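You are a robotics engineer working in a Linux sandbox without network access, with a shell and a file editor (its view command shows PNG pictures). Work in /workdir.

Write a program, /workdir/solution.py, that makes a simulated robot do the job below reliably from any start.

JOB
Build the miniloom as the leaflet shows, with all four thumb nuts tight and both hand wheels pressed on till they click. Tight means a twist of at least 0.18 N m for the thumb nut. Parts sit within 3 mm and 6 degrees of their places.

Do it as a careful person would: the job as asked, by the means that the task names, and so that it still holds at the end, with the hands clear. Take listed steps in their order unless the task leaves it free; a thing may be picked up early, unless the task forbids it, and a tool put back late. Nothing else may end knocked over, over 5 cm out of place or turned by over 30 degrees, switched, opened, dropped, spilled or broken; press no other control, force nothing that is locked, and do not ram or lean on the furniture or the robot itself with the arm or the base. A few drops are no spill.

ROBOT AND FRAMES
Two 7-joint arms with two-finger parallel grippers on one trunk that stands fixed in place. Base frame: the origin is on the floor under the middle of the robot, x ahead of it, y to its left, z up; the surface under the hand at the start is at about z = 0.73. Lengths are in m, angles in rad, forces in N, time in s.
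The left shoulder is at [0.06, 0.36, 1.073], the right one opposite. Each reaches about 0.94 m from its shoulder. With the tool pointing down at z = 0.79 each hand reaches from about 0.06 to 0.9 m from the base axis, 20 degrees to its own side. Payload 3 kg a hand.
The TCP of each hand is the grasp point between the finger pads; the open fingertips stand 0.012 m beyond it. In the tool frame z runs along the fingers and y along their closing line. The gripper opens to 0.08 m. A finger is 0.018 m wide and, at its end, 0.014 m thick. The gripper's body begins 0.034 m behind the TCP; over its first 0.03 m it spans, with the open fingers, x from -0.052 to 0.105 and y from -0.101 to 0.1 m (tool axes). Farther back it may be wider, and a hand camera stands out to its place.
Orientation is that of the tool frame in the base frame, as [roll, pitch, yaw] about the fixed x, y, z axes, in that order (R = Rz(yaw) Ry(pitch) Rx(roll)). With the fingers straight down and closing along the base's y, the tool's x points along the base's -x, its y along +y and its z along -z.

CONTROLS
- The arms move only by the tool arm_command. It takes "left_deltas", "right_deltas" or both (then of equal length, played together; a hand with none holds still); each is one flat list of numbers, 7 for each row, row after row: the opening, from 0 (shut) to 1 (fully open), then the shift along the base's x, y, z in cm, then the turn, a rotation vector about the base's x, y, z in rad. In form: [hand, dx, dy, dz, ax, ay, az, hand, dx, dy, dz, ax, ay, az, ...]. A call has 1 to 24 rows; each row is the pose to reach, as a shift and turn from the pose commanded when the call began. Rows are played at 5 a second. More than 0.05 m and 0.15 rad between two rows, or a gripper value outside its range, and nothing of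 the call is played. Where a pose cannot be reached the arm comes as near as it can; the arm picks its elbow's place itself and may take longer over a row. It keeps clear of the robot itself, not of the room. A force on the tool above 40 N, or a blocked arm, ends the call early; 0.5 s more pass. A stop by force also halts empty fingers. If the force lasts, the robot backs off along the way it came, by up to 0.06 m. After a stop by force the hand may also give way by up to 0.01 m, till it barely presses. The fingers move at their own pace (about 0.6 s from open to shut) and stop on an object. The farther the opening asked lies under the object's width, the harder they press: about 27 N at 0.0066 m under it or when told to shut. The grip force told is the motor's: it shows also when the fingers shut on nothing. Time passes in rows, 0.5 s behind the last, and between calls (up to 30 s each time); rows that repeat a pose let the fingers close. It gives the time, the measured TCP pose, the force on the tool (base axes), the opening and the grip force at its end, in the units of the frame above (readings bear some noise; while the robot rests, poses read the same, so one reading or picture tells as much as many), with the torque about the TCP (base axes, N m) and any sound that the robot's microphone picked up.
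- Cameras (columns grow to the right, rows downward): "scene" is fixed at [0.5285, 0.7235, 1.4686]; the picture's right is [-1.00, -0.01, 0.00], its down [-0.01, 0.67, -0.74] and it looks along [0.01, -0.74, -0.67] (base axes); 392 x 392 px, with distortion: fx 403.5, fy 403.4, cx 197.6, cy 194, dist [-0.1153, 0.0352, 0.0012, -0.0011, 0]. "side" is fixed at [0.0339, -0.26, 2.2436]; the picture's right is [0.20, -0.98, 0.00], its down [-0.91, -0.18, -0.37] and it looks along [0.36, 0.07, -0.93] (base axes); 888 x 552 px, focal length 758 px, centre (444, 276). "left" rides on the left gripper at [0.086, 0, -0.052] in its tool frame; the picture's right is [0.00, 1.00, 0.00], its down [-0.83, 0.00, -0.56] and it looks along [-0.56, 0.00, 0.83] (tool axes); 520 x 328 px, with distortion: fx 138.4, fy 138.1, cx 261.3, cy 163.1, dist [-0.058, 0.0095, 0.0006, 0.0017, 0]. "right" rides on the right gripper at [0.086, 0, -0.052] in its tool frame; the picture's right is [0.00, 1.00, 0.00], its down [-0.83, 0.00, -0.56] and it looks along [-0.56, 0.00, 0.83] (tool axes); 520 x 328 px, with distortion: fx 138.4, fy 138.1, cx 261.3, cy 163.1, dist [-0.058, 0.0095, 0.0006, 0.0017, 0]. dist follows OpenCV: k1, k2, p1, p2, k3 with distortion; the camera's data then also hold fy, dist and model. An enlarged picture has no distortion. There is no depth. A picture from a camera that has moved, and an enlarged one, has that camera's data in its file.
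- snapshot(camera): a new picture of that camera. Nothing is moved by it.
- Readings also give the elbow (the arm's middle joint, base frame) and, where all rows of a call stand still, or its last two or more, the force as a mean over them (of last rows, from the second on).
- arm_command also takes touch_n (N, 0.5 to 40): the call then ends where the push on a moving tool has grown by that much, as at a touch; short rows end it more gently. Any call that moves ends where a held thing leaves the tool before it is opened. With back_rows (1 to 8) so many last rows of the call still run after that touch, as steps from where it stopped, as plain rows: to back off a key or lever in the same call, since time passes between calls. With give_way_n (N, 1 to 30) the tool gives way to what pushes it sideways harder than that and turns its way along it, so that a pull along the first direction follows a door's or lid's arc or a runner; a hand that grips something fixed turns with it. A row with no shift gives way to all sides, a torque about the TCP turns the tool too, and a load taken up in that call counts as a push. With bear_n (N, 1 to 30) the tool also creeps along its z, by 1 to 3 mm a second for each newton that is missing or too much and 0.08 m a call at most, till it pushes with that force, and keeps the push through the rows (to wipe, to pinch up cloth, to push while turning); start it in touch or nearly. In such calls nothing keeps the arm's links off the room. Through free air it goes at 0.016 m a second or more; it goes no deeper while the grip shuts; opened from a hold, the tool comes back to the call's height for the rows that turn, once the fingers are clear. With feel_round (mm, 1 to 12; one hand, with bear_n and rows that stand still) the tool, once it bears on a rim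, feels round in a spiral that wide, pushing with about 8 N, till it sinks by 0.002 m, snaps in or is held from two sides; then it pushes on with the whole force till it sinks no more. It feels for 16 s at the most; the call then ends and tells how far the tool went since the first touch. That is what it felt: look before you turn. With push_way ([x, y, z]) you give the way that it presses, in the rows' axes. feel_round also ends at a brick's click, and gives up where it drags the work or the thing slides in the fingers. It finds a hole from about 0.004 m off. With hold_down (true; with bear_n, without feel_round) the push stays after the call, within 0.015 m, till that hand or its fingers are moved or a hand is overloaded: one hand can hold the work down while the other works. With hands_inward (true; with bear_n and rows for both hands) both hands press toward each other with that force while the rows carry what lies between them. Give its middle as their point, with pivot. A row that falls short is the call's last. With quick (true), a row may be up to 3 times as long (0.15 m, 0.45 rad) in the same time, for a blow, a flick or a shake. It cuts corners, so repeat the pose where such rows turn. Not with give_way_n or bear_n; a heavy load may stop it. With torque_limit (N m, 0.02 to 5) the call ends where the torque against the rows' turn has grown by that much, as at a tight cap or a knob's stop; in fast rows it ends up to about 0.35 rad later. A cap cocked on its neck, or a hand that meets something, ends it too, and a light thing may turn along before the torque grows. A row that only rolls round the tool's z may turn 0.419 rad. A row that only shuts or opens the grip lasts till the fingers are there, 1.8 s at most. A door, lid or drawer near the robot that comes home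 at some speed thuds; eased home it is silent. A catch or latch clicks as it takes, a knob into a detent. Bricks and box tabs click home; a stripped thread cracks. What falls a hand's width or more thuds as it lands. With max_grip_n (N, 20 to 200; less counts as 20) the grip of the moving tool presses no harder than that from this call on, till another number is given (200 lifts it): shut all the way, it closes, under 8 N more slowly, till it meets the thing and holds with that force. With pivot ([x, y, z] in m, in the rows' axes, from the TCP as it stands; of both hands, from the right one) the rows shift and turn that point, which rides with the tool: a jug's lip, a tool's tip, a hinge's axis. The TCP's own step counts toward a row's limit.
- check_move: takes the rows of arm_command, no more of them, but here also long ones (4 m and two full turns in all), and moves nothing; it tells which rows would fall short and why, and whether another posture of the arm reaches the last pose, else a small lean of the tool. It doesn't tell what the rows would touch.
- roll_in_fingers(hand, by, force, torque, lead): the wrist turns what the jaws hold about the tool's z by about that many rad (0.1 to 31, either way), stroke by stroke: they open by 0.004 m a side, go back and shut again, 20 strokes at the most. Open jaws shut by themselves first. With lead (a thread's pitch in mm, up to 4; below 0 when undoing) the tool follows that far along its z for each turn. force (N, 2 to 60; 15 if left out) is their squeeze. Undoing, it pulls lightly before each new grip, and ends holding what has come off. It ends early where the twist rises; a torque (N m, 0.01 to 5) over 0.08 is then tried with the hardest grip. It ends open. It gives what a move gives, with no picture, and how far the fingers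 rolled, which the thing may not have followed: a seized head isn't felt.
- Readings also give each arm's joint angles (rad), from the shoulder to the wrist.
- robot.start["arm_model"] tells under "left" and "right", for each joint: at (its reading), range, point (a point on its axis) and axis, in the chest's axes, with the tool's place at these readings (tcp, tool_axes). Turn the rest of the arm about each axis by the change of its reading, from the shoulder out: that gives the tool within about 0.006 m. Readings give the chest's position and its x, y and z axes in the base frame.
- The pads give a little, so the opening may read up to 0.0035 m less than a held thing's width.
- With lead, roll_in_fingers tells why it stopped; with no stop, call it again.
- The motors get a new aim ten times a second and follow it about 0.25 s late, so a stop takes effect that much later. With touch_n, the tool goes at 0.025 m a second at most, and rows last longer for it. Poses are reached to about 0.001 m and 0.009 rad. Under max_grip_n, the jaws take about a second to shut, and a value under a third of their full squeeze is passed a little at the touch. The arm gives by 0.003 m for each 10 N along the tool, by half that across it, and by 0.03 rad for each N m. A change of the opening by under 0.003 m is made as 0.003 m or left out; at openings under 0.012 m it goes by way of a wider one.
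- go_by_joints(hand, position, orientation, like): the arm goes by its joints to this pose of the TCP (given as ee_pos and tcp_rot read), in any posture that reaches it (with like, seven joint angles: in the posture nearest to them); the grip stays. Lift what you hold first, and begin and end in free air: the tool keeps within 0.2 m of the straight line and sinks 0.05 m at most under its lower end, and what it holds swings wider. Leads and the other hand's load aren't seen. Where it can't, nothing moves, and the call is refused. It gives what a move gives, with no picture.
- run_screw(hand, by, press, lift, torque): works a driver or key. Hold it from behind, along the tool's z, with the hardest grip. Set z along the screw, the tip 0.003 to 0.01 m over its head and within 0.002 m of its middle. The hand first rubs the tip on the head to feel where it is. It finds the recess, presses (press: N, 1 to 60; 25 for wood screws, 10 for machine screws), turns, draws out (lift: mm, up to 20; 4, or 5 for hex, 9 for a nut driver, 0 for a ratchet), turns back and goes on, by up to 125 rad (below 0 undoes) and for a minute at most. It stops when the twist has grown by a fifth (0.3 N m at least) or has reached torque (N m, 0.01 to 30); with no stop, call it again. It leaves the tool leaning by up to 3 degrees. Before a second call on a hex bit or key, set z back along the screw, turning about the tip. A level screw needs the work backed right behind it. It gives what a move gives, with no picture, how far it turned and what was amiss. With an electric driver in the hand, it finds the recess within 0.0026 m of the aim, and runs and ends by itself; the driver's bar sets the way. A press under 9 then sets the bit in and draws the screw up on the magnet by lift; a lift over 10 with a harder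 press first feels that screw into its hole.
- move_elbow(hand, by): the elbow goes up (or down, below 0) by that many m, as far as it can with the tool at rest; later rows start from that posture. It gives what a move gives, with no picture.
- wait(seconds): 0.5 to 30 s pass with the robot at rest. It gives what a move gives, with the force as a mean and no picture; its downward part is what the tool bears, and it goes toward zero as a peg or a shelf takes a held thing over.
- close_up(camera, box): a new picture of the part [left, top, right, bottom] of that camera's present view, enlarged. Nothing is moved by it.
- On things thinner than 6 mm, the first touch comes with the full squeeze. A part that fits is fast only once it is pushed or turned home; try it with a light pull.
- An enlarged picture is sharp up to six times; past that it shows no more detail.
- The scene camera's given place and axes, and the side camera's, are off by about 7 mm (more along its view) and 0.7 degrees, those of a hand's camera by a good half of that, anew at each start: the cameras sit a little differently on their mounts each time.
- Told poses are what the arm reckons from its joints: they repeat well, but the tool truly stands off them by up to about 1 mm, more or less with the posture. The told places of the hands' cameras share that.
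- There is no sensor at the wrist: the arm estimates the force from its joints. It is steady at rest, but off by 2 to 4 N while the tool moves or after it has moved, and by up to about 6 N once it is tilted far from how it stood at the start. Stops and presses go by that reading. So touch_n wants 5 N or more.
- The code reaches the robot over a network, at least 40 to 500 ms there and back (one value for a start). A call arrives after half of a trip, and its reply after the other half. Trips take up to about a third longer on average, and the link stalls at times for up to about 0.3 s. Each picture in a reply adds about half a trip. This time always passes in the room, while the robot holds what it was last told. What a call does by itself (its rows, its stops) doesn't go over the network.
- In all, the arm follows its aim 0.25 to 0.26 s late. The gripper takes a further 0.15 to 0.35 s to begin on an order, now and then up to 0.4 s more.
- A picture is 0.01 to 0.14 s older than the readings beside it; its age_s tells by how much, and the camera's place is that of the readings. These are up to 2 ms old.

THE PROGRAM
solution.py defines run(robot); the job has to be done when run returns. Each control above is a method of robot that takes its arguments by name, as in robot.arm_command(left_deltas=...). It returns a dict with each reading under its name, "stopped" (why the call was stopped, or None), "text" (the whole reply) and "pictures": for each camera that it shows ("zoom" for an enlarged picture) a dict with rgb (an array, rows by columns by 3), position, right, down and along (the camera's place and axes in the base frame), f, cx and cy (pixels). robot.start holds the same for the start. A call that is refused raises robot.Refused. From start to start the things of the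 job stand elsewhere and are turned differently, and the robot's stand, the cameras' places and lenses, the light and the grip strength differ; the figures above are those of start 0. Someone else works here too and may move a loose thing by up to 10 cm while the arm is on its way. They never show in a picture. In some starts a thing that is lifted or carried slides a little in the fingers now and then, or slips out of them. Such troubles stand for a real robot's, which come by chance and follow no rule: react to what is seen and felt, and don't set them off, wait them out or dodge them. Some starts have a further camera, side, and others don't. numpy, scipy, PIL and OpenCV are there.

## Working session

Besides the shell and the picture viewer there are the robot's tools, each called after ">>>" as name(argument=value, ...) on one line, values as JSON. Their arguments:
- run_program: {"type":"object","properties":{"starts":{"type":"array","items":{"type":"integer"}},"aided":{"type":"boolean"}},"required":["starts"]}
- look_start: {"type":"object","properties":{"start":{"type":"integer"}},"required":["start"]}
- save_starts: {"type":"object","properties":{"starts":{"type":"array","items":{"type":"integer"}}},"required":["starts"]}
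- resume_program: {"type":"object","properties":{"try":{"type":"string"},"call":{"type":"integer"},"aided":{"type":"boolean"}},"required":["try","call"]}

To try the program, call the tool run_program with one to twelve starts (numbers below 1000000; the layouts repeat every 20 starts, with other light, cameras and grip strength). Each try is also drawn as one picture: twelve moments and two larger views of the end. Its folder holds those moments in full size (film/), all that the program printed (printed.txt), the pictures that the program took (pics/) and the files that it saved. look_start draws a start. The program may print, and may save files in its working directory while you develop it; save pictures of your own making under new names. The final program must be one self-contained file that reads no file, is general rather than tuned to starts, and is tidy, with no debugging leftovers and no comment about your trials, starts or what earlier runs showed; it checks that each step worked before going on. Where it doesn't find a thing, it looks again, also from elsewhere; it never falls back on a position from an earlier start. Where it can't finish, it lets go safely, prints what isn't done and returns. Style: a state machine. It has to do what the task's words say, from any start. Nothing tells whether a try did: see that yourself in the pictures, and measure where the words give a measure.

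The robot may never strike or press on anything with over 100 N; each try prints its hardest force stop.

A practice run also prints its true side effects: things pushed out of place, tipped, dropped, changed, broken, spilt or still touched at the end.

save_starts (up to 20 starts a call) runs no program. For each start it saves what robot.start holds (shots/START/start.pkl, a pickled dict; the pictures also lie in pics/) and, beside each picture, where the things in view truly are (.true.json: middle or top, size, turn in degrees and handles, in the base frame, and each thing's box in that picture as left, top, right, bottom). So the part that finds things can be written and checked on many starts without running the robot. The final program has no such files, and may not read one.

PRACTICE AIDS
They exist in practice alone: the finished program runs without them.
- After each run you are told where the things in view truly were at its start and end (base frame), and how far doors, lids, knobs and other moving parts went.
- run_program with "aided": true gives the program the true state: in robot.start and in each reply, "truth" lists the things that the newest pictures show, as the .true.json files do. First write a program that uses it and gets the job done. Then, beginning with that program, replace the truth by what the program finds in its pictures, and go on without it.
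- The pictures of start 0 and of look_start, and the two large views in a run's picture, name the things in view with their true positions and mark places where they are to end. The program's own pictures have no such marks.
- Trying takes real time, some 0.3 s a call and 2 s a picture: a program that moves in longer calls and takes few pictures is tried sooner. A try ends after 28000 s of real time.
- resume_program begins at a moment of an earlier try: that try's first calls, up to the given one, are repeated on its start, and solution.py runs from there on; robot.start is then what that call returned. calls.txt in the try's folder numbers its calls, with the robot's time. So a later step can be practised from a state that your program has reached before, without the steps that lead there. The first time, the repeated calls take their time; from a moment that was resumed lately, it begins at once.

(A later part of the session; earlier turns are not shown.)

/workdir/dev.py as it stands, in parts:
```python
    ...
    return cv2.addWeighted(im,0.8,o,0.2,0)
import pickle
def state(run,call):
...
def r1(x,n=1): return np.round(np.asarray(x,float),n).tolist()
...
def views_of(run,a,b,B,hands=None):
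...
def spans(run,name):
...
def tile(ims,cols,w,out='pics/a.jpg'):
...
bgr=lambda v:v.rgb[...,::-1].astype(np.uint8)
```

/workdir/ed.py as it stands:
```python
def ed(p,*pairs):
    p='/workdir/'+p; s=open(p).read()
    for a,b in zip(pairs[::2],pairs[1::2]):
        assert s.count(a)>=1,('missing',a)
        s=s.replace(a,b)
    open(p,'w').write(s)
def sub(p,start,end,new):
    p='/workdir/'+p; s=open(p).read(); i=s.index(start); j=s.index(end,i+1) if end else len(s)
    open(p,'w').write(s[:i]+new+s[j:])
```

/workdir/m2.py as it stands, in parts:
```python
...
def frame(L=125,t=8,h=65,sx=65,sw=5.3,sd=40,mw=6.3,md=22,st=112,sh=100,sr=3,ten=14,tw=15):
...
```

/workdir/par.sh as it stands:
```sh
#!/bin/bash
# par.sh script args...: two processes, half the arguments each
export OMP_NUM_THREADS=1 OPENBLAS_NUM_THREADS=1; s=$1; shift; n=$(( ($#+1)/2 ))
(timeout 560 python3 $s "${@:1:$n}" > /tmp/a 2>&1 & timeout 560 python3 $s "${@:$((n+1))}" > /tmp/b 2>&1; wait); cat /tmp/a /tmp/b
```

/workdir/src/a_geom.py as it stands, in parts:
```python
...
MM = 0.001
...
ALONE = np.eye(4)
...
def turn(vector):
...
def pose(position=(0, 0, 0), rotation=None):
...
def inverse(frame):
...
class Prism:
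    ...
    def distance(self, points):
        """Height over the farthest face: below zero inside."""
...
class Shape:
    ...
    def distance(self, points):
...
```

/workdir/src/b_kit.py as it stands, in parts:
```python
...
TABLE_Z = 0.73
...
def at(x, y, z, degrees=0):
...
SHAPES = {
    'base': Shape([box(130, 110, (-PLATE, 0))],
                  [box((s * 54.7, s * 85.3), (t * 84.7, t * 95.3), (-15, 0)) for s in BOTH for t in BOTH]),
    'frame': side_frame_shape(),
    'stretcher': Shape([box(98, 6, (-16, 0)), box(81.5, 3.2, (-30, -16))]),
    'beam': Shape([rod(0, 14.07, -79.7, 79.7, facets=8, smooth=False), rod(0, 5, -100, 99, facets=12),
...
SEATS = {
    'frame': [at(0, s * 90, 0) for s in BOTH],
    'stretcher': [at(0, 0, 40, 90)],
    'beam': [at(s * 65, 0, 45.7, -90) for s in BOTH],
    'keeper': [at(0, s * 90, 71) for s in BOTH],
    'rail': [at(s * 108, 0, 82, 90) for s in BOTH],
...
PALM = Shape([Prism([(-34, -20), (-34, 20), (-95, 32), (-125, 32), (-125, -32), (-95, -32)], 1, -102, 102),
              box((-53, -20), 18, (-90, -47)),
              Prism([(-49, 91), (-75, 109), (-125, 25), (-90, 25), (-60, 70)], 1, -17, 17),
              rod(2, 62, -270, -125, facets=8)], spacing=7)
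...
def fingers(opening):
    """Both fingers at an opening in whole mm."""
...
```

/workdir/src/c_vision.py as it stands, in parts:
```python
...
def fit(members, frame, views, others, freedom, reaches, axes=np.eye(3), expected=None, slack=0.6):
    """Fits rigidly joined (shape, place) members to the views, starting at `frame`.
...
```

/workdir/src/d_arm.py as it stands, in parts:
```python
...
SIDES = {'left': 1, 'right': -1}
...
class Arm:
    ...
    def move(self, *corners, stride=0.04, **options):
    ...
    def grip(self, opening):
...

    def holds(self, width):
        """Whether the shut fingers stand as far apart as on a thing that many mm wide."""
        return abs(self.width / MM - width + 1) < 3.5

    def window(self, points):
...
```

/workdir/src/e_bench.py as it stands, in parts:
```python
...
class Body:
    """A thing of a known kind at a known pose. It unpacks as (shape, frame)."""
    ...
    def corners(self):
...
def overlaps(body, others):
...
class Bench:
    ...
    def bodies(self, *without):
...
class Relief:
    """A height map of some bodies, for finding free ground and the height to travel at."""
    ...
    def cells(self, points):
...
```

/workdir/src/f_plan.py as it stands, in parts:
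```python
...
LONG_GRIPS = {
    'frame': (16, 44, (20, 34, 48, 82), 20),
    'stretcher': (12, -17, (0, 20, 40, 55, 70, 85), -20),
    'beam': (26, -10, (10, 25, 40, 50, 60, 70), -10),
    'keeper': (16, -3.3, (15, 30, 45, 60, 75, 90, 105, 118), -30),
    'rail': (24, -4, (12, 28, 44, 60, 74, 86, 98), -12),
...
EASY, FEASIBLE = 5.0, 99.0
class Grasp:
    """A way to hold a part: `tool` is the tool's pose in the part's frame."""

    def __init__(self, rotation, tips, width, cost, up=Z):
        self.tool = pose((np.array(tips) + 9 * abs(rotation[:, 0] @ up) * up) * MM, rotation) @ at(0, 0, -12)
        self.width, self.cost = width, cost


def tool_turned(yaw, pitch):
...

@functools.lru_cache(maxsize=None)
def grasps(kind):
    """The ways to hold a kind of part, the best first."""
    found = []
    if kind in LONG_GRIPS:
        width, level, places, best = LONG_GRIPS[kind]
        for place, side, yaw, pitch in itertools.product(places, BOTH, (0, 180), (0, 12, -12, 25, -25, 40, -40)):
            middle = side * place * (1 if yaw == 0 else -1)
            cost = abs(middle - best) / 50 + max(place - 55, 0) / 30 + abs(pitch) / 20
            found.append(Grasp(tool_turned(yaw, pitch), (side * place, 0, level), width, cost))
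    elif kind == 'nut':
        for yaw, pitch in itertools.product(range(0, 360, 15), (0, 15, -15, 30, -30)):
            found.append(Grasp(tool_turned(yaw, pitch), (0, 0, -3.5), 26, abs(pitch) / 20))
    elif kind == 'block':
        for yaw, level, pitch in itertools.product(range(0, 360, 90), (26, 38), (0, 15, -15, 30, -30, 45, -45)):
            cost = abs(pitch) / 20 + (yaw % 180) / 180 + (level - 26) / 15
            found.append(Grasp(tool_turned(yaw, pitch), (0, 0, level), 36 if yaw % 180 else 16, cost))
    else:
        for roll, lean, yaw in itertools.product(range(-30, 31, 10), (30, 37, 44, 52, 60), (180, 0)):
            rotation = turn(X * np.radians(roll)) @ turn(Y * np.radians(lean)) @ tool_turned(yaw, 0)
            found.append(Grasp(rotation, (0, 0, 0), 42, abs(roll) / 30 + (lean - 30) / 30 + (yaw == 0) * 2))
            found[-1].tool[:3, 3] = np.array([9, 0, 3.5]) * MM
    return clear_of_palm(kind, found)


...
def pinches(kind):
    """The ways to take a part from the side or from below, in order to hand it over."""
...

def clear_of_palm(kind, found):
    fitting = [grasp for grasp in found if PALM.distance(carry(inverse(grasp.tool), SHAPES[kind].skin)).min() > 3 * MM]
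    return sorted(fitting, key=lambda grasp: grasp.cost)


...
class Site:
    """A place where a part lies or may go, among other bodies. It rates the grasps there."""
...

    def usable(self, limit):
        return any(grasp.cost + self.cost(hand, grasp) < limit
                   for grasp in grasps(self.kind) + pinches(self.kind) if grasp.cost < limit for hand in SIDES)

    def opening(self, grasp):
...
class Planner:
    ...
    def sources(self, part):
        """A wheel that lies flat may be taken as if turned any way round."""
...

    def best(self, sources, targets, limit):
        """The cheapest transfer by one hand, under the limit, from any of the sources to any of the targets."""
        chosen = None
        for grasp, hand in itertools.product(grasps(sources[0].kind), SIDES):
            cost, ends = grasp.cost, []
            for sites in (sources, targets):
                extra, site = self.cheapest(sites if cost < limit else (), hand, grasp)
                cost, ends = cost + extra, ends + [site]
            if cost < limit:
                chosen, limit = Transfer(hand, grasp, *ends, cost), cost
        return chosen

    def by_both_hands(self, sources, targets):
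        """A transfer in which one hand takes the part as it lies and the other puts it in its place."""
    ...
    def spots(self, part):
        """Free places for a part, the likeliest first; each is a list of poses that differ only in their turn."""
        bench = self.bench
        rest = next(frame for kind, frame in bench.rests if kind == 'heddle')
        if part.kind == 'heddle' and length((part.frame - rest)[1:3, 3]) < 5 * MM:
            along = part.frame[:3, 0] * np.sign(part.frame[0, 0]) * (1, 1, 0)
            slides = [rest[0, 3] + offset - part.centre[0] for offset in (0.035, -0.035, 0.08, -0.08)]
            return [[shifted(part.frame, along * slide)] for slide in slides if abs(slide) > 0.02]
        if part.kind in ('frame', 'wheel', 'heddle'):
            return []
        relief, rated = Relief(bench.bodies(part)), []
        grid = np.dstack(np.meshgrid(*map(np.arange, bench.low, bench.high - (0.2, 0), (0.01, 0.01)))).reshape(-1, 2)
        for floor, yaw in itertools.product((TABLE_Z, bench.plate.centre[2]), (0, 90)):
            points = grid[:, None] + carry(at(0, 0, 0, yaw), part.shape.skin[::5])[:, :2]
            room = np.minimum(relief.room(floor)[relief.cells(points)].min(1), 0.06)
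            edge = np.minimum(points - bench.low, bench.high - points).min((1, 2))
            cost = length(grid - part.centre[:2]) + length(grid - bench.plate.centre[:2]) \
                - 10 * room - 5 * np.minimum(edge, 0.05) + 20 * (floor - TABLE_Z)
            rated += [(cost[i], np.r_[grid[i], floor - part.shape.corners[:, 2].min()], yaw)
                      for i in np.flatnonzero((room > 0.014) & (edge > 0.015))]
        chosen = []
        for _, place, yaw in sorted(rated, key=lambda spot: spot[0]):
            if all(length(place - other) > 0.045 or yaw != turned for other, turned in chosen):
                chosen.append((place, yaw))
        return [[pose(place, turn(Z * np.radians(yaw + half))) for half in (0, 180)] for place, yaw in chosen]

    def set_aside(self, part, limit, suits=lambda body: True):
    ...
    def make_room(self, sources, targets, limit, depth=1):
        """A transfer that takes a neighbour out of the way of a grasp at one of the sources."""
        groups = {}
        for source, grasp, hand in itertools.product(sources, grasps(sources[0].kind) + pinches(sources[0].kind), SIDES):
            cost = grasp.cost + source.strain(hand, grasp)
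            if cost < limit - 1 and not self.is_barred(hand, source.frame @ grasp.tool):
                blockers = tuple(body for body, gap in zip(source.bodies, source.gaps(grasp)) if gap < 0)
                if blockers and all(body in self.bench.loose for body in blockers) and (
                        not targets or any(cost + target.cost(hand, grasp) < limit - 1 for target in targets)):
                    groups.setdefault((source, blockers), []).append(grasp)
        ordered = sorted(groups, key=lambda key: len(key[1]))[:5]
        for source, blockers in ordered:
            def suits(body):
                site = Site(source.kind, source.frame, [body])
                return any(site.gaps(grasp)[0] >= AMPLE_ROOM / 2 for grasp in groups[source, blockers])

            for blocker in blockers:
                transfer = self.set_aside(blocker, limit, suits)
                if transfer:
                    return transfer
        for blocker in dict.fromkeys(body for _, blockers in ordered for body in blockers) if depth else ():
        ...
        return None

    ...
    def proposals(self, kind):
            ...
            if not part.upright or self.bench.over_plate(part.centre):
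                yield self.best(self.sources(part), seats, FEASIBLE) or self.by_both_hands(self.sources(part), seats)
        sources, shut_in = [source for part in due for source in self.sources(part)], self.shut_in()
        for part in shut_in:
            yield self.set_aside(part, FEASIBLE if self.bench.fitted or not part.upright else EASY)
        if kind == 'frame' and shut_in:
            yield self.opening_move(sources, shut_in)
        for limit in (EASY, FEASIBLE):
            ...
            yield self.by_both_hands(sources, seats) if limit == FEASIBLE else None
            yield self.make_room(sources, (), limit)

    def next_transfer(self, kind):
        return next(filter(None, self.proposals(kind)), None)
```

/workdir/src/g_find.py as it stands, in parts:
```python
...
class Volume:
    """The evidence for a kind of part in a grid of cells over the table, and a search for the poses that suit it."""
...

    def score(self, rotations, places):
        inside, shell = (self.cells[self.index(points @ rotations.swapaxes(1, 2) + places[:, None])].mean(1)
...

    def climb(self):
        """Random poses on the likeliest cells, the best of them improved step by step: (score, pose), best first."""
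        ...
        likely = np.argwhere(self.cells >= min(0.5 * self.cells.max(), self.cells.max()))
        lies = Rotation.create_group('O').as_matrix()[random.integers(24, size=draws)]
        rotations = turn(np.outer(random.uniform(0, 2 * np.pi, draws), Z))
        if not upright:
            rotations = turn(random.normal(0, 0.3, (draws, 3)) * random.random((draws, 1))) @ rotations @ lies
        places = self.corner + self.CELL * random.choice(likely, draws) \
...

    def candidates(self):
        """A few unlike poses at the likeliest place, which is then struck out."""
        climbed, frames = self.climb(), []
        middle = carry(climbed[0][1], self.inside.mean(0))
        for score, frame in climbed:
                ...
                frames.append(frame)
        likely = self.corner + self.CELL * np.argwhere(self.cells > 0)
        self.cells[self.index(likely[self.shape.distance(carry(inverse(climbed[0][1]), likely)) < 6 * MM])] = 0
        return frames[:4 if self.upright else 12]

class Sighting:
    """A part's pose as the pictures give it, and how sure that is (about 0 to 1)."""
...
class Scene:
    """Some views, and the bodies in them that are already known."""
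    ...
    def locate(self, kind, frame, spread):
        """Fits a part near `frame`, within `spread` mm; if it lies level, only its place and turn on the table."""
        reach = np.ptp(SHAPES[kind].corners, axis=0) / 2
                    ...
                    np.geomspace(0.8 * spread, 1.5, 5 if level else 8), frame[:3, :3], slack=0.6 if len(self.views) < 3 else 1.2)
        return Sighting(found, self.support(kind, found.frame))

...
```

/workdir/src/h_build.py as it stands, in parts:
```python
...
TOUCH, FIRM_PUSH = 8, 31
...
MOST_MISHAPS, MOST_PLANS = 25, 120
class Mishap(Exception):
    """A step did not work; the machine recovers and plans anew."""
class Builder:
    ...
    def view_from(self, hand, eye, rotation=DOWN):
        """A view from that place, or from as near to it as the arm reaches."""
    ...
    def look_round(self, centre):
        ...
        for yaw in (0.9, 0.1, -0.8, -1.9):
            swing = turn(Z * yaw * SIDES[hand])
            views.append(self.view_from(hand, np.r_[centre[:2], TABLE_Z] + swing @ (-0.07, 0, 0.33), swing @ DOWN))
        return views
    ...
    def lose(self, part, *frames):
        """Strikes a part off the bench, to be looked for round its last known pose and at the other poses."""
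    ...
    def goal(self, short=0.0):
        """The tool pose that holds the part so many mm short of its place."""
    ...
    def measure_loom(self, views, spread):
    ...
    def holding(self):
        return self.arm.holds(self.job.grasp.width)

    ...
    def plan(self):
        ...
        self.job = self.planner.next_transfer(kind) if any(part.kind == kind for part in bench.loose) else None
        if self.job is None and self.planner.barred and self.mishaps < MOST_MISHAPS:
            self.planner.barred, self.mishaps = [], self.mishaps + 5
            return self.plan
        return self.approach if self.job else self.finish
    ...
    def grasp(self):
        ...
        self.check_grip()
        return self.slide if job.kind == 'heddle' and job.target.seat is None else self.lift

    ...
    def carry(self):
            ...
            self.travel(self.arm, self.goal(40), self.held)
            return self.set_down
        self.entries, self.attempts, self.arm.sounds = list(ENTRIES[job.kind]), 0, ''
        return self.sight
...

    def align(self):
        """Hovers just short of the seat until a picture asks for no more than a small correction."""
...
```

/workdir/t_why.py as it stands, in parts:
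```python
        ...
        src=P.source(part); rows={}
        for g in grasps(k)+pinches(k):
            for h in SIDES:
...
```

```bash
cd /workdir && sed -n 60,194p src/c_vision.py
```

```text
            free[free] = ~shape.hides(carry(into, self.eye), carry(into, points[free]), 0.5 * MM)
        return free


def sample(image, pixels):
    pixels = np.asarray(pixels, np.float32)
    return cv2.remap(image, pixels[..., 0], pixels[..., 1], cv2.INTER_LINEAR, borderMode=cv2.BORDER_REPLICATE)


class Edges:
    """The edge points of one body that one view shows, to be matched with the picture."""

    def __init__(self, view, shape, frame, others):
        self.view, self.shape = view, shape
        index, outline = shape.edges_seen_from(carry(inverse(frame), view.eye))
        points = carry(frame, shape.points[index])
        keep = view.project(points)[1]
        keep[keep] = view.unhidden(points[keep], others)
        self.index, self.outline = index[keep], outline[keep]

    def match(self, frame, reach):
        """For each point: its place, the way across its edge, how far off (m) the picture's
        edge lies that way, the size of a pixel there, and the edge's strength."""
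        view = self.view
        points = carry(frame, self.shape.points[self.index])
        tangents = self.shape.tangents[self.index] @ frame[:3, :3].T
        across = unit(np.cross(tangents, points - view.eye))
        pixels = view.project(points)[0]
        along = unit(view.project(points + 1e-4 * tangents)[0] - pixels)
        normal = along[:, ::-1] * (1, -1)
        scale = ((view.project(points + 1e-4 * across)[0] - pixels) * normal).sum(1) / 1e-4
        normal, scale = normal * np.sign(scale)[:, None], np.maximum(np.abs(scale), 1)
        span = np.clip(reach * scale, 2, 40)
        steps = np.arange(-np.ceil(span.max()) - 2, np.ceil(span.max()) + 3)
        line = pixels[:, None] + steps[None, :, None] * normal[:, None]
        profile = sum(sample(view.contrast, line + side * along[:, None]) for side in (-1.0, 0.0, 1.0)) / 3
        slope = length(profile[:, 2:] - profile[:, :-2])
        slope /= profile[:, :, 0].mean(1, keepdims=True) + 40
        before, middle, after, steps = slope[:, :-2], slope[:, 1:-1], slope[:, 2:], steps[2:-2]
        peaks = (middle >= before) & (middle > after) & (np.abs(steps) <= span[:, None])
        best = np.argmax(peaks * np.sqrt(middle) * np.exp(-(steps / span[:, None]) ** 2), 1)
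        pick = np.arange(len(best)), best
        bend = np.minimum(before[pick] + after[pick] - 2 * middle[pick], -1e-9)
        offset = steps[best] + np.clip(0.5 * (before[pick] - after[pick]) / bend, -0.5, 0.5)
        return points, across, offset / scale, 1 / scale, middle[pick] * peaks[pick]

    def equations(self, frame, reach):
        """Points, ways across, misses and their weights."""
        points, across, miss, pixel, strength = self.match(frame, reach)
        trust = np.clip(strength / 0.1 - 0.2, 0, 1) * np.where(self.outline, 1, 0.3)
        return points, across, miss, trust / (pixel ** 2 + (0.5 * MM) ** 2)


def robust_step(rows, miss, weight, scale, stiffness, strayed):
    """A least-squares step that sheds outliers; a prior pulls back what has strayed."""
    step = np.zeros(rows.shape[1])
    for width in (2 * scale, scale, scale, scale):
        share = weight / (1 + ((miss - rows @ step) / width) ** 2) ** 2
        weighted = rows * share[:, None]
        step = np.linalg.solve(weighted.T @ rows + np.diag(stiffness), weighted.T @ miss - stiffness * strayed)
    return step


class Fit:
    """The outcome of fitting shapes to pictures. `quality` is the share of their outline
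    that the pictures confirm, `weakest` that share for the worst confirmed direction."""

    def __init__(self, frame, matches, slack):
        self.frame, self.quality, self.weakest, self.count = frame, 0.0, 0.0, 0
        if not matches:
            return
        _, across, miss, pixel, strength = (np.concatenate(column) for column in zip(*matches))
        self.count = len(miss)
        if self.count < 10:
            return
        good = np.clip(strength / 0.06 - 0.5, 0, 1) * np.exp(-(miss / (slack * MM + 0.6 * pixel)) ** 4)
        self.quality = good.mean()
        bearing = (across @ frame[:3, :3]) ** 2
        self.weakest = ((good @ bearing + 0.3) / (bearing.sum(0) + 0.6)).min()

    @property
    def merit(self):
        return self.quality + self.weakest


def fit(members, frame, views, others, freedom, reaches, axes=np.eye(3), expected=None, slack=0.6):
    """Fits rigidly joined (shape, place) members to the views, starting at `frame`.
    `freedom` is the spread allowed (3 x mm, 3 x degrees, along `axes`) about `expected`;
    `reaches` are the search widths (mm), round by round; `slack` (mm) is how far off an edge still counts."""
    expected = frame if expected is None else expected
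    stiffness = 1 / np.r_[np.array(freedom[:3]) * MM, np.radians(freedom[3:])] ** 2
    both = np.kron(np.eye(2), axes)

    def gather():
        placed = [(shape, frame @ place) for shape, place in members]
        found = [(Edges(view, *placed[i], placed[:i] + placed[i + 1:] + list(others)), members[i][1])
                 for view in views for i in range(len(members))]
        return [(edges, place) for edges, place in found if len(edges.index)]

    seen, seen_at = gather(), frame
    for reach in reaches:
        if not seen:
            break
        points, across, miss, weight = (np.concatenate(column) for column in zip(
            *[edges.equations(frame @ place, reach * MM) for edges, place in seen]))
        rows = np.hstack([across, np.cross(points - frame[:3, 3], across)]) @ both
        step = robust_step(rows, miss, 0.3 * weight, max(0.4 * reach, 0.5) * MM, stiffness,
                           step_between(expected, frame) @ both)
        frame = nudged(frame, both @ step)
        if length(step_between(seen_at, frame) * (1, 1, 1, 0.05, 0.05, 0.05)) > 3 * MM:
            seen, seen_at = gather(), frame
    return Fit(frame, [[column[edges.outline] for column in edges.match(frame @ place, (1.4 + slack) * MM)]
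                       for edges, place in seen], slack)


def fit_mount(views, plate):
    """Finds how a hand's camera truly sits, and the plate, from views with the wrist turned.
    Returns how well the worst view agrees, the mount and the plate."""
    mount, expected = np.eye(4), plate
    stiffness = 1 / np.array([0.02, 0.02, 1e-5, 1e-5, 1e-5, 0.1] + [0.004] * 3 + [0.007] * 3) ** 2
    for reach in np.geomspace(22, 1.5, 14):
        rows, misses, weights = [], [], []
        for view in views:
            view.remount(mount)
            points, across, miss, weight = Edges(view, SHAPES['base'], plate, ()).equations(plate, reach * MM)
            told = view.told[:3, :3]
            rows.append(np.hstack([across, np.cross(points - plate[:3, 3], across),
                                   -across @ told, -np.cross(points - view.eye, across) @ told]))
            misses.append(miss)
            weights.append(weight)
        step = robust_step(np.vstack(rows), np.concatenate(misses), 0.1 * np.concatenate(weights),
                           0.5 * reach * MM, stiffness,
                           np.r_[step_between(expected, plate), step_between(np.eye(4), mount)])
        plate, mount = nudged(plate, step[:6]), nudged(mount, step[6:])
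    return min(fit([(SHAPES['base'], ALONE)], plate, [view], (), [1] * 6, ()).quality for view in views), mount, plate
```

```bash
cd /workdir && python t_drop.py 025_start48:367 025_start48:402; python - <<'E'
from dev import *
r='025_start48';B=state(r,367);V=views_of(r,367,378,B)
tile([cv2.imread('/tmp/d_025_start48_367.jpg')]+[bgr(v) for v in (V[0],V[2],V[3])],2,650)
E
```

```text
025_start48:367 6s 0 rail 2: rail 1:0.11(0.30,0.24,-0.42) rail 1:0.06(0.22,0.20,-0.41) rail 3: rail 2: rail 1:0.11(0.30,0.24,-0.42)
025_start48:402 3s 0 rail 4:0.21(0.16,0.10,0.40) rail 1:0.22(0.36,0.30,-0.15) rail 1:0.44(0.58,0.55,0.06) rail 3:0.30(0.47,0.28,0.00) rail 4:0.21(0.16,0.10,0.40) rail 1:0.22(0.36,0.30,-0.15)
```

View /workdir/pics/a.jpg

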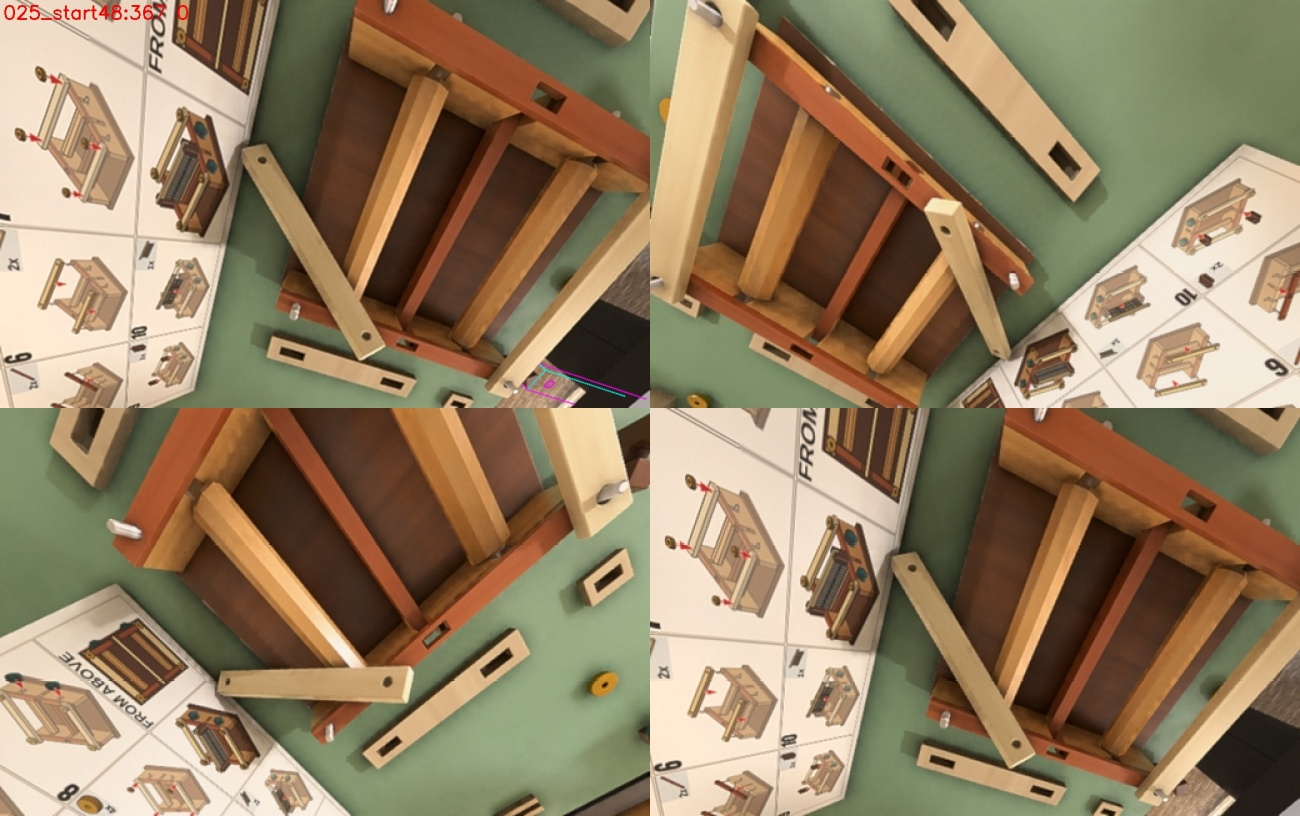

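```bash
cd /workdir && cat > /tmp/t.py <<'E'
from dev import *
import time
r='025_start48';B=state(r,367);V=views_of(r,367,378,B); b=B.bench
for v in V: print(r1(v.eye,3))
B.measure_loom(V,6)
S=Scene(V,b.table,b.bodies()); c=B.leads[0][:2]
vol=Volume('rail',S.backdrops,c-.28,c+.28,False)
best=max((S.locate('rail',pose((.663,-.04,.796),turn(Z*np.radians(y))@turn(Y*np.radians(p))@turn(X*np.radians(ro))),7) for y in(-35,-40) for p in (30,35) for ro in (-40,-20,0,20,40)),key=lambda s:s.sure)
print(best.sure,best.fit.quality,best.support,r1(best.frame[:3,3]*1e3),r1(best.frame[2,:3],2),vol.score(best.frame[None,:3,:3],best.frame[None,:3,3]),overlaps(Body('rail',best.frame),S.known))
t=time.process_time()
for s,f in vol.climb()[:14]: print(round(float(s),2),r1(f[:3,3]*1e3,0),r1(f[2,:3],2))
print(time.process_time()-t)
E
python /tmp/t.py
```

```text
[0.603, 0.036, 1.073]
[0.572, -0.012, 1.072]
[0.591, -0.072, 1.071]
[0.663, -0.093, 1.072]
0.9450960142018633 0.9735884939657311 0.87428916 [662.4, -39.4, 796.1] [-0.54, 0.55, 0.64] [0.8827824] False
0.7 [667.0, -47.0, 818.0] [-0.23, 0.71, 0.67]
0.61 [292.0, 46.0, 784.0] [-0.17, 0.96, -0.2]
0.6 [672.0, -46.0, 787.0] [-0.31, 0.33, 0.89]
0.6 [759.0, 100.0, 988.0] [-0.99, 0.11, -0.02]
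0.59 [671.0, -47.0, 819.0] [0.96, -0.18, -0.22]
0.58 [313.0, 39.0, 792.0] [0.06, 0.94, 0.34]
0.58 [761.0, 67.0, 765.0] [0.07, -0.96, 0.27]
0.58 [658.0, -31.0, 780.0] [0.34, -0.88, -0.33]
0.58 [311.0, 31.0, 801.0] [0.16, -0.81, 0.56]
0.57 [589.0, 100.0, 758.0] [0.03, -0.85, 0.53]
0.57 [627.0, -15.0, 841.0] [0.9, -0.01, 0.44]
0.56 [300.0, 20.0, 809.0] [-0.22, 0.68, -0.7]
0.53 [766.0, 86.0, 788.0] [-0.11, -0.22, 0.97]
0.52 [767.0, 89.0, 783.0] [-0.06, -0.82, -0.57]
0.18035885799999996
```

```bash
cd /workdir && cat > /tmp/p.py <<'E'
from ed import *
sub('src/g_find.py','    def climb(self):','        lies = Rotation','''    def climb(self, likely):
        """Random poses on the likely points, the best of them improved step by step: (score, pose), best first."""
        random, upright = self.random, self.upright
        draws, kept = (4000, 60) if upright else (10000, 150)
''')
ed('src/g_find.py','random.normal(0, 0.3, (draws, 3))','random.normal(0, 0.5, (draws, 3))',
'''        places = self.corner + self.CELL * random.choice(likely, draws) \\
            - (rotations @ random.choice(self.inside, draws)[..., None])[..., 0]
''','''        places = random.choice(likely, draws) - (rotations @ random.choice(self.inside, draws)[..., None])[..., 0]
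''',
'''        climbed, frames = self.climb(), []
''','''        likely = self.points_from(min(0.5 * self.cells.max(), self.cells.max()))
        climbed, frames = self.climb(likely), []
        if not self.upright:
            nearest = np.argsort(self.shape.distance(carry(inverse(climbed[0][1]), likely)))[:20 * len(self.shape.skin)]
            climbed = sorted(climbed + self.climb(likely[nearest]), key=lambda pair: -pair[0])
''',
'''        likely = self.corner + self.CELL * np.argwhere(self.cells > 0)
''','''        likely = self.points_from(0.01)
''',
'''    def score(self, rotations''','''    def points_from(self, evidence):
        return self.corner + self.CELL * np.argwhere(self.cells >= evidence)

    def score(self, rotations''')
sub('src/g_find.py','        """Fits a part near `frame`, within','        return Sighting(found','''        """Fits a part near `frame`, within `spread` mm. If it lies level, or is seen from one side only,
        just its place and turn on the table are fitted."""
        planar = np.abs(frame[2, :3]).max() > 0.9999 or len(self.views) < 3
        axes = np.eye(3) if planar else frame[:3, :3]
        reach = np.ptp(carry(frame, SHAPES[kind].corners) @ axes, axis=0) / 2
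        swing = np.degrees(1.5 * spread * MM / np.sqrt(reach @ reach - reach ** 2))
        freedom = np.r_[spread, spread, spread, swing] * ((1, 1, 0.1, 1e-3, 1e-3, 1) if planar else 1)
        found = fit([(SHAPES[kind], ALONE)], frame, self.nearest(frame[:3, 3]), self.known, freedom,
                    np.geomspace(0.8 * spread, 1.5, 5 if planar else 8), axes, slack=0.6 if len(self.views) < 3 else 1.2)
''')
ed('src/h_build.py','''            swing = turn(Z * yaw * SIDES[hand])
            views.append(self.view_from(hand, np.r_''','''            swing = turn(Z * yaw * SIDES[hand]) @ turn(Y * -0.15)
            views.append(self.view_from(hand, np.r_''')
E
python /tmp/p.py; python - <<'E'
from dev import *
print({k:len(SHAPES[k].skin) for k in SEATS})
print(' '.join(f'{r}:{a}' for r in ['025_start%d'%s for s in (45,46,47,48)] for a,b in spans(r,'search')))
E
sed -i 's/^    find_parts(bench,V,c-.25,c+.25,\(.*\)$/    length(c-bench.plate.centre[:2])<.2 and B.measure_loom(V,6); find_parts(bench,V,c-.28,c+.28,\1/' t_drop.py
./par.sh t_drop.py 025_start48:367 025_start48:112 025_start48:167 025_start48:263 025_start48:306 025_start45:104 025_start47:104 | cut -c1-330
```

```text
{'frame': 2808, 'stretcher': 862, 'beam': 1354, 'keeper': 644, 'rail': 616, 'nut': 126, 'wheel': 264, 'block': 534, 'heddle': 1746}
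025_start45:104 025_start46:86 025_start46:129 025_start46:185 025_start46:277 025_start46:321 025_start46:384 025_start47:104 025_start48:112 025_start48:167 025_start48:242 025_start48:263 025_start48:306 025_start48:367 025_start48:402
025_start48:367 3s 1 rail 12:0.94(0.97,0.96,0.87) ([662.0, -39.0, 796.0], [-0.54, 0.55, 0.64])
025_start48:112 3s 1 stretcher 1:-0.15(0.14,0.02,-0.91) stretcher 12:0.96(0.95,0.95,0.98) ([616.0, 85.0, 754.0], [-0.0, -1.0, -0.0])
025_start48:167 2s 1 beam 12:0.92(0.95,0.87,0.90) ([600.0, 261.0, 743.0], [-0.0, 0.0, 1.0])
025_start48:263 3s 1 keeper 12:0.94(0.98,0.98,0.82) ([550.0, 84.0, 785.0], [-0.4, -0.11, 0.91])
025_start48:306 3s 1 keeper 12:0.96(0.97,0.96,0.92) ([623.0, -326.0, 737.0], [0.0, 0.0, 1.0])
025_start45:104 3s 1 stretcher 1:-0.18(0.11,0.01,-0.93) stretcher 12:0.92(0.95,0.94,0.85) ([674.0, 104.0, 753.0], [0.03, -1.0, -0.03])
025_start47:104 3s 1 stretcher 1:-0.15(0.17,0.00,-0.95) stretcher 12:0.91(0.93,0.81,0.97) ([445.0, 306.0, 744.0], [0.01, -0.93, 0.38])
```

```bash
cd /workdir && cat > /tmp/p.py <<'E'
from ed import *
ed('src/f_plan.py',
'''    """A way to hold a part: `tool` is the tool's pose in the part's frame."""

    def __init__(self, rotation, tips, width, cost, up=Z):''','''    """A way to hold a part: `tool` is the tool's pose in the part's frame. In a rough grasp the part may roll."""

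    def __init__(self, rotation, tips, width, cost, up=Z, rough=False):''',
'self.width, self.cost = width, cost\n','self.width, self.cost, self.rough = width, cost, rough\n',
'return clear_of_palm(kind, found)','return clear_of_hand(kind, found)')
sub('src/f_plan.py','def clear_of_palm','@functools.lru_cache(maxsize=None)\ndef can_share','''def headings(kind, frame):
    """Level frames with their x along a part as it lies; level jaws can close along their y."""
    axes = frame[:3, {'nut': [2], 'block': [2, 0, 1]}.get(kind, [0])].T
    return [pose(frame[:3, 3], turn(Z * np.arctan2(axis[1], axis[0]))) for axis in axes]


def rough_grasps(kind, frame, heading):
    """The ways to take a part with level jaws, however it lies."""
    found, floor = [], (TABLE_Z - frame[2, 3]) / MM + 1
    x, y, z = carry(inverse(heading) @ frame, SHAPES[kind].skin).T / MM
    for place in np.linspace(x.min() + 6, x.max() - 6, 17) if kind in LONG_GRIPS else [x.mean()]:
        slab = np.abs(x - place) < 9
        low, high = y[slab].min(), y[slab].max()
        contact = min(z[slab & (np.abs(y - side) < 0.5)].max() for side in (low, high))
        for yaw, pitch, depth in itertools.product((0, 180), range(-48, 49, 12), (8, 4)) if high - low < 70 else ():
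            tips = place, (low + high) / 2, max(contact - depth, floor)
            cost = EASY + abs(place - x.mean()) / 40 + abs(pitch) / 30 - depth / 4
            found.append(Grasp(tool_turned(yaw, pitch), tips, round(high - low), cost, rough=True))
            found[-1].tool = inverse(frame) @ heading @ found[-1].tool
    return clear_of_hand(kind, found)


def clear_of_hand(kind, found):
    def clear(grasp):
        points = carry(inverse(grasp.tool), SHAPES[kind].skin)
        return PALM.distance(points).min() > 3 * MM and fingers(grasp.width + 5).distance(points).min() > 0

    return sorted(filter(clear, found), key=lambda grasp: grasp.cost)


''')
ed('src/f_plan.py',
'''    def best(self, sources, targets, limit):''','''    def best(self, sources, targets, limit, holds=None):''',
'''itertools.product(grasps(sources[0].kind), SIDES):
            cost, ends''','''itertools.product(holds or grasps(sources[0].kind), SIDES):
            cost, ends''',
'''        if part.kind in ('frame', 'wheel', 'heddle'):
            return []
        relief, rated = Relief(bench.bodies(part)), []
''','''        return [] if part.kind in ('frame', 'wheel', 'heddle') else self.free_ground(part, np.eye(4))

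    def free_ground(self, part, lie):
        """Spots for a part that is turned by `lie`."""
        bench = self.bench
        relief, rated, skin = Relief(bench.bodies(part)), [], carry(lie, part.shape.skin)
''',
'carry(at(0, 0, 0, yaw), part.shape.skin[::5])[:, :2]','carry(at(0, 0, 0, yaw), skin[::len(skin) // 120 + 1])[:, :2]',
'floor - part.shape.corners[:, 2].min()], yaw)','floor - skin[:, 2].min()], yaw)',
'''        return [[pose(place, turn(Z * np.radians(yaw + half))) for half in (0, 180)] for place, yaw in chosen]
''','''        return [[pose(place) @ at(0, 0, 0, yaw + half) @ lie for half in (0, 180)] for place, yaw in chosen]

    def fish_out(self, part):
        """A transfer that takes a part anyhow and lays it down in the open, as flat as it can."""
        source, kind = self.source(part), part.kind
        for heading in headings(kind, part.frame):
            holds = [grasp for grasp in rough_grasps(kind, part.frame, heading) if source.takes([grasp], FEASIBLE)]
            lies = [pose(rotation=turn(Y * tilt)) @ inverse(heading) @ part.frame for tilt in np.arange(-1, 1, 0.02)]
            lie = min(lies, key=lambda tilted: part.shape.skin.mean(0) @ tilted[2, :3] - (part.shape.corners @ tilted[2, :3]).min())
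            for frames in self.free_ground(part, lie)[:40] if holds else ():
                sites = [Site(kind, frame, source.bodies) for frame in frames]
                plain = rough_grasps(kind, frames[0], headings(kind, frames[0])[0])[:6]
                transfer = sites[0].takes(plain, FEASIBLE) and self.best([source], sites, FEASIBLE, holds)
                if transfer:
                    return transfer
        return None
''',
'''    def usable(self, limit):
        return any(grasp.cost + self.cost(hand, grasp) < limit
                   for grasp in grasps(self.kind) + pinches(self.kind) if grasp.cost < limit for hand in SIDES)
''','''    def takes(self, holds, limit):
        return any(grasp.cost + self.cost(hand, grasp) < limit for grasp in holds if grasp.cost < limit for hand in SIDES)

    def usable(self, limit):
        return self.takes(grasps(self.kind) + pinches(self.kind), limit)
''',
'''        groups = {}
        for source, grasp, hand in itertools.product(sources, grasps(sources[0].kind) + pinches(sources[0].kind), SIDES):
''','''        def holds(site):
            rough = [] if site.part.upright else rough_grasps(site.kind, site.frame, headings(site.kind, site.frame)[0])
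            return [(site, grasp, hand) for grasp in grasps(site.kind) + pinches(site.kind) + rough for hand in SIDES]

        groups = {}
        for source, grasp, hand in itertools.chain(*map(holds, sources)):
''',
'''                yield self.best(self.sources(part), seats, FEASIBLE) or self.by_both_hands(self.sources(part), seats)
''','''                yield self.best(self.sources(part), seats, FEASIBLE)
                yield self.by_both_hands(self.sources(part), seats)
                yield None if part.upright else self.fish_out(part)
''',
'''not part.upright else EASY)
''','''not part.upright else EASY)
            yield None if part.upright or self.source(part).usable(FEASIBLE) else self.fish_out(part)
''',
'''            yield self.make_room(sources, (), limit)
''','''            yield self.make_room(sources, (), limit)
        yield from (self.fish_out(part) for part in due if kind not in ('frame', 'heddle'))
''')
ed('src/d_arm.py','''    def holds(self, width):
        """Whether the shut fingers stand as far apart as on a thing that many mm wide."""
        return abs(self.width / MM - width + 1) < 3.5
''','''    def holds(self, width, or_less=False):
        """Whether the shut fingers stand as far apart as on a thing that many mm wide."""
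        return (3 if or_less else width - 4.5) < self.width / MM < width + 2.5 + 3 * or_less
''')
ed('src/h_build.py','return self.arm.holds(self.job.grasp.width)','return self.arm.holds(self.job.grasp.width, self.job.grasp.rough)',
'''        return self.slide if job.kind == 'heddle' and job.target.seat is None else self.lift''',
'''        return self.slide if job.kind == 'heddle' and job.part.upright and job.target.bodies and job.target.seat is None else self.lift''',
'''            return self.set_down
''','''            return self.lay_down if job.grasp.rough else self.set_down
''',
'''    def align(self):''','''    def lay_down(self):
        """Lets a roughly held part settle on the table, where it is then looked for anew."""
        job, arm = self.job, self.arm
        arm.move(self.goal(25), self.goal(), stride=0.005, touch_n=TOUCH)
        arm.grip(job.target.opening(job.grasp))
        job.part.frame, self.held = job.target.frame, None
        self.lose(job.part)
        raise Mishap(f'the {job.kind} had to be laid down')

    def align(self):''',
'''        if self.job is None and self.planner.barred and self.mishaps < MOST_MISHAPS:
            self.planner.barred, self.mishaps = [], self.mishaps + 5
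''','''        if self.job is None and self.mishaps < MOST_MISHAPS:
            for part in [part for part in bench.loose if part.kind == kind]:
                self.lose(part)
            self.planner.barred, self.mishaps = [], self.mishaps + 5
''')
E
python /tmp/p.py; sed -i 's/^import pickle$/import pickle\nGrasp.rough=False/' dev.py; python t_why.py 025_start45:117 025_start47:113 025_start46:413 | grep -v "^    "; cat t_fall.py; cat tp.sh
```

```text
025_start45:117 stretcher barred 0
 part [17.0, 188.0, 11.0] [[0.64, -0.76, 0.03], [0.39, 0.29, -0.87], [0.66, 0.58, 0.48]] False
 -> ('right', 'stretcher', np.float64(7.7), False, False) 4.2
025_start47:113 stretcher barred 0
 part [40.0, 342.0, -6.0] [[0.99, 0.14, 0.01], [-0.04, 0.37, -0.93], [-0.13, 0.92, 0.38]] False
 -> ('right', 'rail', np.float64(4.4), False, False) 2.3
025_start46:413 rail barred 0
 part [-75.0, -134.0, -7.0] [[0.99, 0.12, -0.0], [-0.05, 0.44, 0.9], [0.11, -0.89, 0.44]] False
 -> None 3.3
from dev import *
import time
from collections import defaultdict,Counter
rng=np.random.default_rng(1); R=lambda a,d:turn(a*np.radians(d))
LIES={'frame':[R(X,90)],'stretcher':[R(X,90)],'beam':[R(X,0)],'keeper':[R(X,0),R(X,90)],'rail':[R(X,0),R(X,90)],'nut':[R(X,0),R(X,180),R(X,55)],'wheel':[R(Y,-90),R(Y,90),R(X,0)],'block':[R(X,90),R(Y,90)],'heddle':[R(X,90)]}
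for kind in sys.argv[1:]:
  for li,lie in enumerate(LIES[kind]):
    C=Counter(); t=time.process_time(); bad=[]
    for s in (36,37,42,44):
        r=f'024_start{s}'; a=[int(l.split()[0]) for l in open(f'runs/{r}/log.txt') if 'approach ==' in l and f' {kind} ' in l and 'ASIDE' not in l][-1]
        for n in range(3):
            B=state(r,a); b=Bench(B.bench.origin); b.plate,b.fixed,b.loose,b.fitted=B.bench.plate,B.bench.fixed,B.bench.loose,B.bench.fitted; p=B.job.part; c0=p.centre.copy(); rel=Relief(b.bodies(p))
            while 1:
                rot=R(Z,rng.uniform(0,360))@lie; c=c0+(B.job.target.frame[:3,3]-c0)*rng.random()+rng.normal(0,.07,3); c[2]=TABLE_Z-(p.shape.corners@rot.T)[:,2].min(); p.frame=pose(c,rot)
                if rel.heights[rel.cells(p.skin)].max()<TABLE_Z+.001 and (c[:2]>b.low).all() and (c[:2]<b.high).all(): break
            P=Planner(b); T=P.best(P.sources(p),P.seats(kind),FEASIBLE) or P.by_both_hands(P.sources(p),P.seats(kind))
            k='none' if not T else 'both' if T.sequel else 'one'
            if not T: bad.append((r1((c-b.origin[:3,3])[:2]*1e3,0),P.source(p).usable(FEASIBLE)))
            C[k]+=1
    print(kind,li,dict(C),f'{(time.process_time()-t)/12:.1f}s',*bad[:3],flush=True)
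export OMP_NUM_THREADS=1 OPENBLAS_NUM_THREADS=1; (timeout 500 python3 t_plan.py $(seq 0 9) > /tmp/a 2>&1 &  timeout 500 python3 t_plan.py $(seq 10 19) >/tmp/b 2>&1; wait); cat /tmp/a /tmp/b
```

```bash
cd /workdir && python - <<'E'
from ed import *
ed('src/h_build.py',"return self.slide if job.kind == 'heddle' and job.part.upright and job.target.bodies and job.target.seat is None else self.lift","slides = job.kind == 'heddle' and job.part.upright and job.target.seat is None and not job.sequel\n        return self.slide if slides else self.lift")
ed('t_why.py','for g in grasps(k)+pinches(k):','for g in grasps(k)+pinches(k)+rough_grasps(k,part.frame,headings(k,part.frame)[0]):')
E
python t_why.py 025_start46:413 025_start47:113
```

```text
025_start46:413 rail barred 0
 part [-75.0, -134.0, -7.0] [[0.99, 0.12, -0.0], [-0.05, 0.44, 0.9], [0.11, -0.89, 0.44]] False
    ('left', 21, ('base', 'frame rest', 'frame', 'beam', 'keeper', 'rail')) 44 -31.8
    ('right', 21, ('base', 'frame rest', 'frame', 'beam', 'keeper', 'rail')) 44 -31.8
    ('left', 21, ('base', 'frame', 'beam', 'keeper', 'rail')) 40 -32.2
    ('right', 21, ('base', 'frame', 'beam', 'keeper', 'rail')) 40 -32.2
    ('left', 21, ('base', 'frame', 'keeper', 'rail')) 28 -10.8
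    ('right', 21, ('base', 'frame', 'keeper', 'rail')) 28 -10.8
    ('left', 21, ('base', 'frame rest', 'frame', 'beam', 'keeper')) 6 -32.3
    ('right', 21, ('base', 'frame rest', 'frame', 'beam', 'keeper')) 6 -32.3
    ('left', 21, ('base', 'frame rest', 'frame', 'beam', 'beam', 'keeper')) 2 -32.3
    ('right', 21, ('base', 'frame rest', 'frame', 'beam', 'beam', 'keeper')) 2 -32.3
    ('left', 21, ('base', 'frame', 'beam', 'keeper')) 10 -32.6
    ('right', 21, ('base', 'frame', 'beam', 'keeper')) 16 -32.6
    ('left', 21, ('base', 'frame', 'beam', 'beam', 'keeper')) 2 -32.6
    ('right', 21, ('base', 'frame', 'beam', 'beam', 'keeper')) 2 -32.6
    ('left', 21, ('base', 'frame', 'stretcher', 'beam', 'keeper')) 54 -32.1
    ('right', 21, ('base', 'frame', 'stretcher', 'beam', 'keeper')) 62 -32.1
    ('left', 21, ('base', 'frame', 'stretcher', 'beam', 'beam', 'keeper')) 18 -31.9
    ('right', 21, ('base', 'frame', 'stretcher', 'beam', 'beam', 'keeper')) 18 -31.9
    ('left', 21, ('base', 'block rest', 'frame', 'keeper', 'rail')) 2 -17.7
    ('right', 21, ('base', 'block rest', 'frame', 'keeper', 'rail')) 2 -17.7
    ('left', 21, ('base', 'block rest', 'frame', 'beam', 'keeper', 'rail')) 6 -17.7
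    ('right', 21, ('base', 'block rest', 'frame', 'beam', 'keeper', 'rail')) 6 -17.7
    ('left', 21, ('base', 'frame', 'stretcher', 'keeper')) 14 -31.9
    ('right', 21, ('base', 'frame', 'stretcher', 'keeper')) 14 -31.9
    ('left', 21, ('base', 'frame', 'keeper')) 4 -11.1
    ('right', 21, ('base', 'frame', 'keeper')) 4 -11.1
    ('left', 21, ('block rest', 'frame', 'keeper', 'rail')) 10 -5.5
    ('right', 21, ('block rest', 'frame', 'keeper', 'rail')) 10 -5.5
    ('left', 21, ('block rest', 'frame', 'beam', 'keeper', 'rail')) 8 -5.5
    ('right', 21, ('block rest', 'frame', 'beam', 'keeper', 'rail')) 8 -5.5
    ('left', 21, ('base', 'block rest')) 6 -1.4
    ('right', 21, ('base', 'block rest')) 6 -1.4
    ('left', 21, ('base', 'frame')) 4 -2.9
    ('right', 21, ('base', 'frame')) 4 -2.9
    ('left', 21, ('block rest',)) 45 -1.9
    ('right', 21, ('block rest',)) 45 -1.9
    ('left', 21, ('block rest', 'beam')) 2 -4.0
    ('right', 21, ('block rest', 'beam')) 2 -4.0
    ('left', 21, ('base', 'frame', 'stretcher', 'beam', 'keeper', 'rail')) 4 -33.4
    ('right', 21, ('base', 'frame', 'stretcher', 'beam', 'keeper', 'rail')) 4 -33.4
    ('left', 21, ('block rest', 'keeper', 'rail')) 2 -4.1
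    ('right', 21, ('block rest', 'keeper', 'rail')) 2 -4.1
    ('left', 21, ('block rest', 'beam', 'keeper', 'rail')) 2 -4.1
    ('right', 21, ('block rest', 'beam', 'keeper', 'rail')) 2 -4.1
 -> None 3.3
025_start47:113 stretcher barred 0
 part [40.0, 342.0, -6.0] [[0.99, 0.14, 0.01], [-0.04, 0.37, -0.93], [-0.13, 0.92, 0.38]] False
    ('left', 31, ('rail', 'beam')) 330 -7.0
    ('right', 31, ('rail', 'beam')) 222 -7.0
    ('left', 31, ('rail', 'beam', 'block')) 14 -7.0
    ('right', 31, ('rail', 'beam', 'block')) 14 -7.0
    ('left', 19, ('rail', 'block')) 8 -7.7
    ('right', 19, ('rail', 'block')) 8 -7.7
    ('left', 19, ('rail',)) 8 -7.0
    ('right', 19, ('rail',)) 8 -7.0
    ('left', 19, ('beam',)) 18 -8.8
    ('left', 19, ('wheel rest', 'rail', 'block', 'wheel')) 1 -15.5
    ('right', 19, ('wheel rest', 'rail', 'block', 'wheel')) 1 -15.5
 -> ('right', 'rail', np.float64(4.4), False, False) 1.9
```

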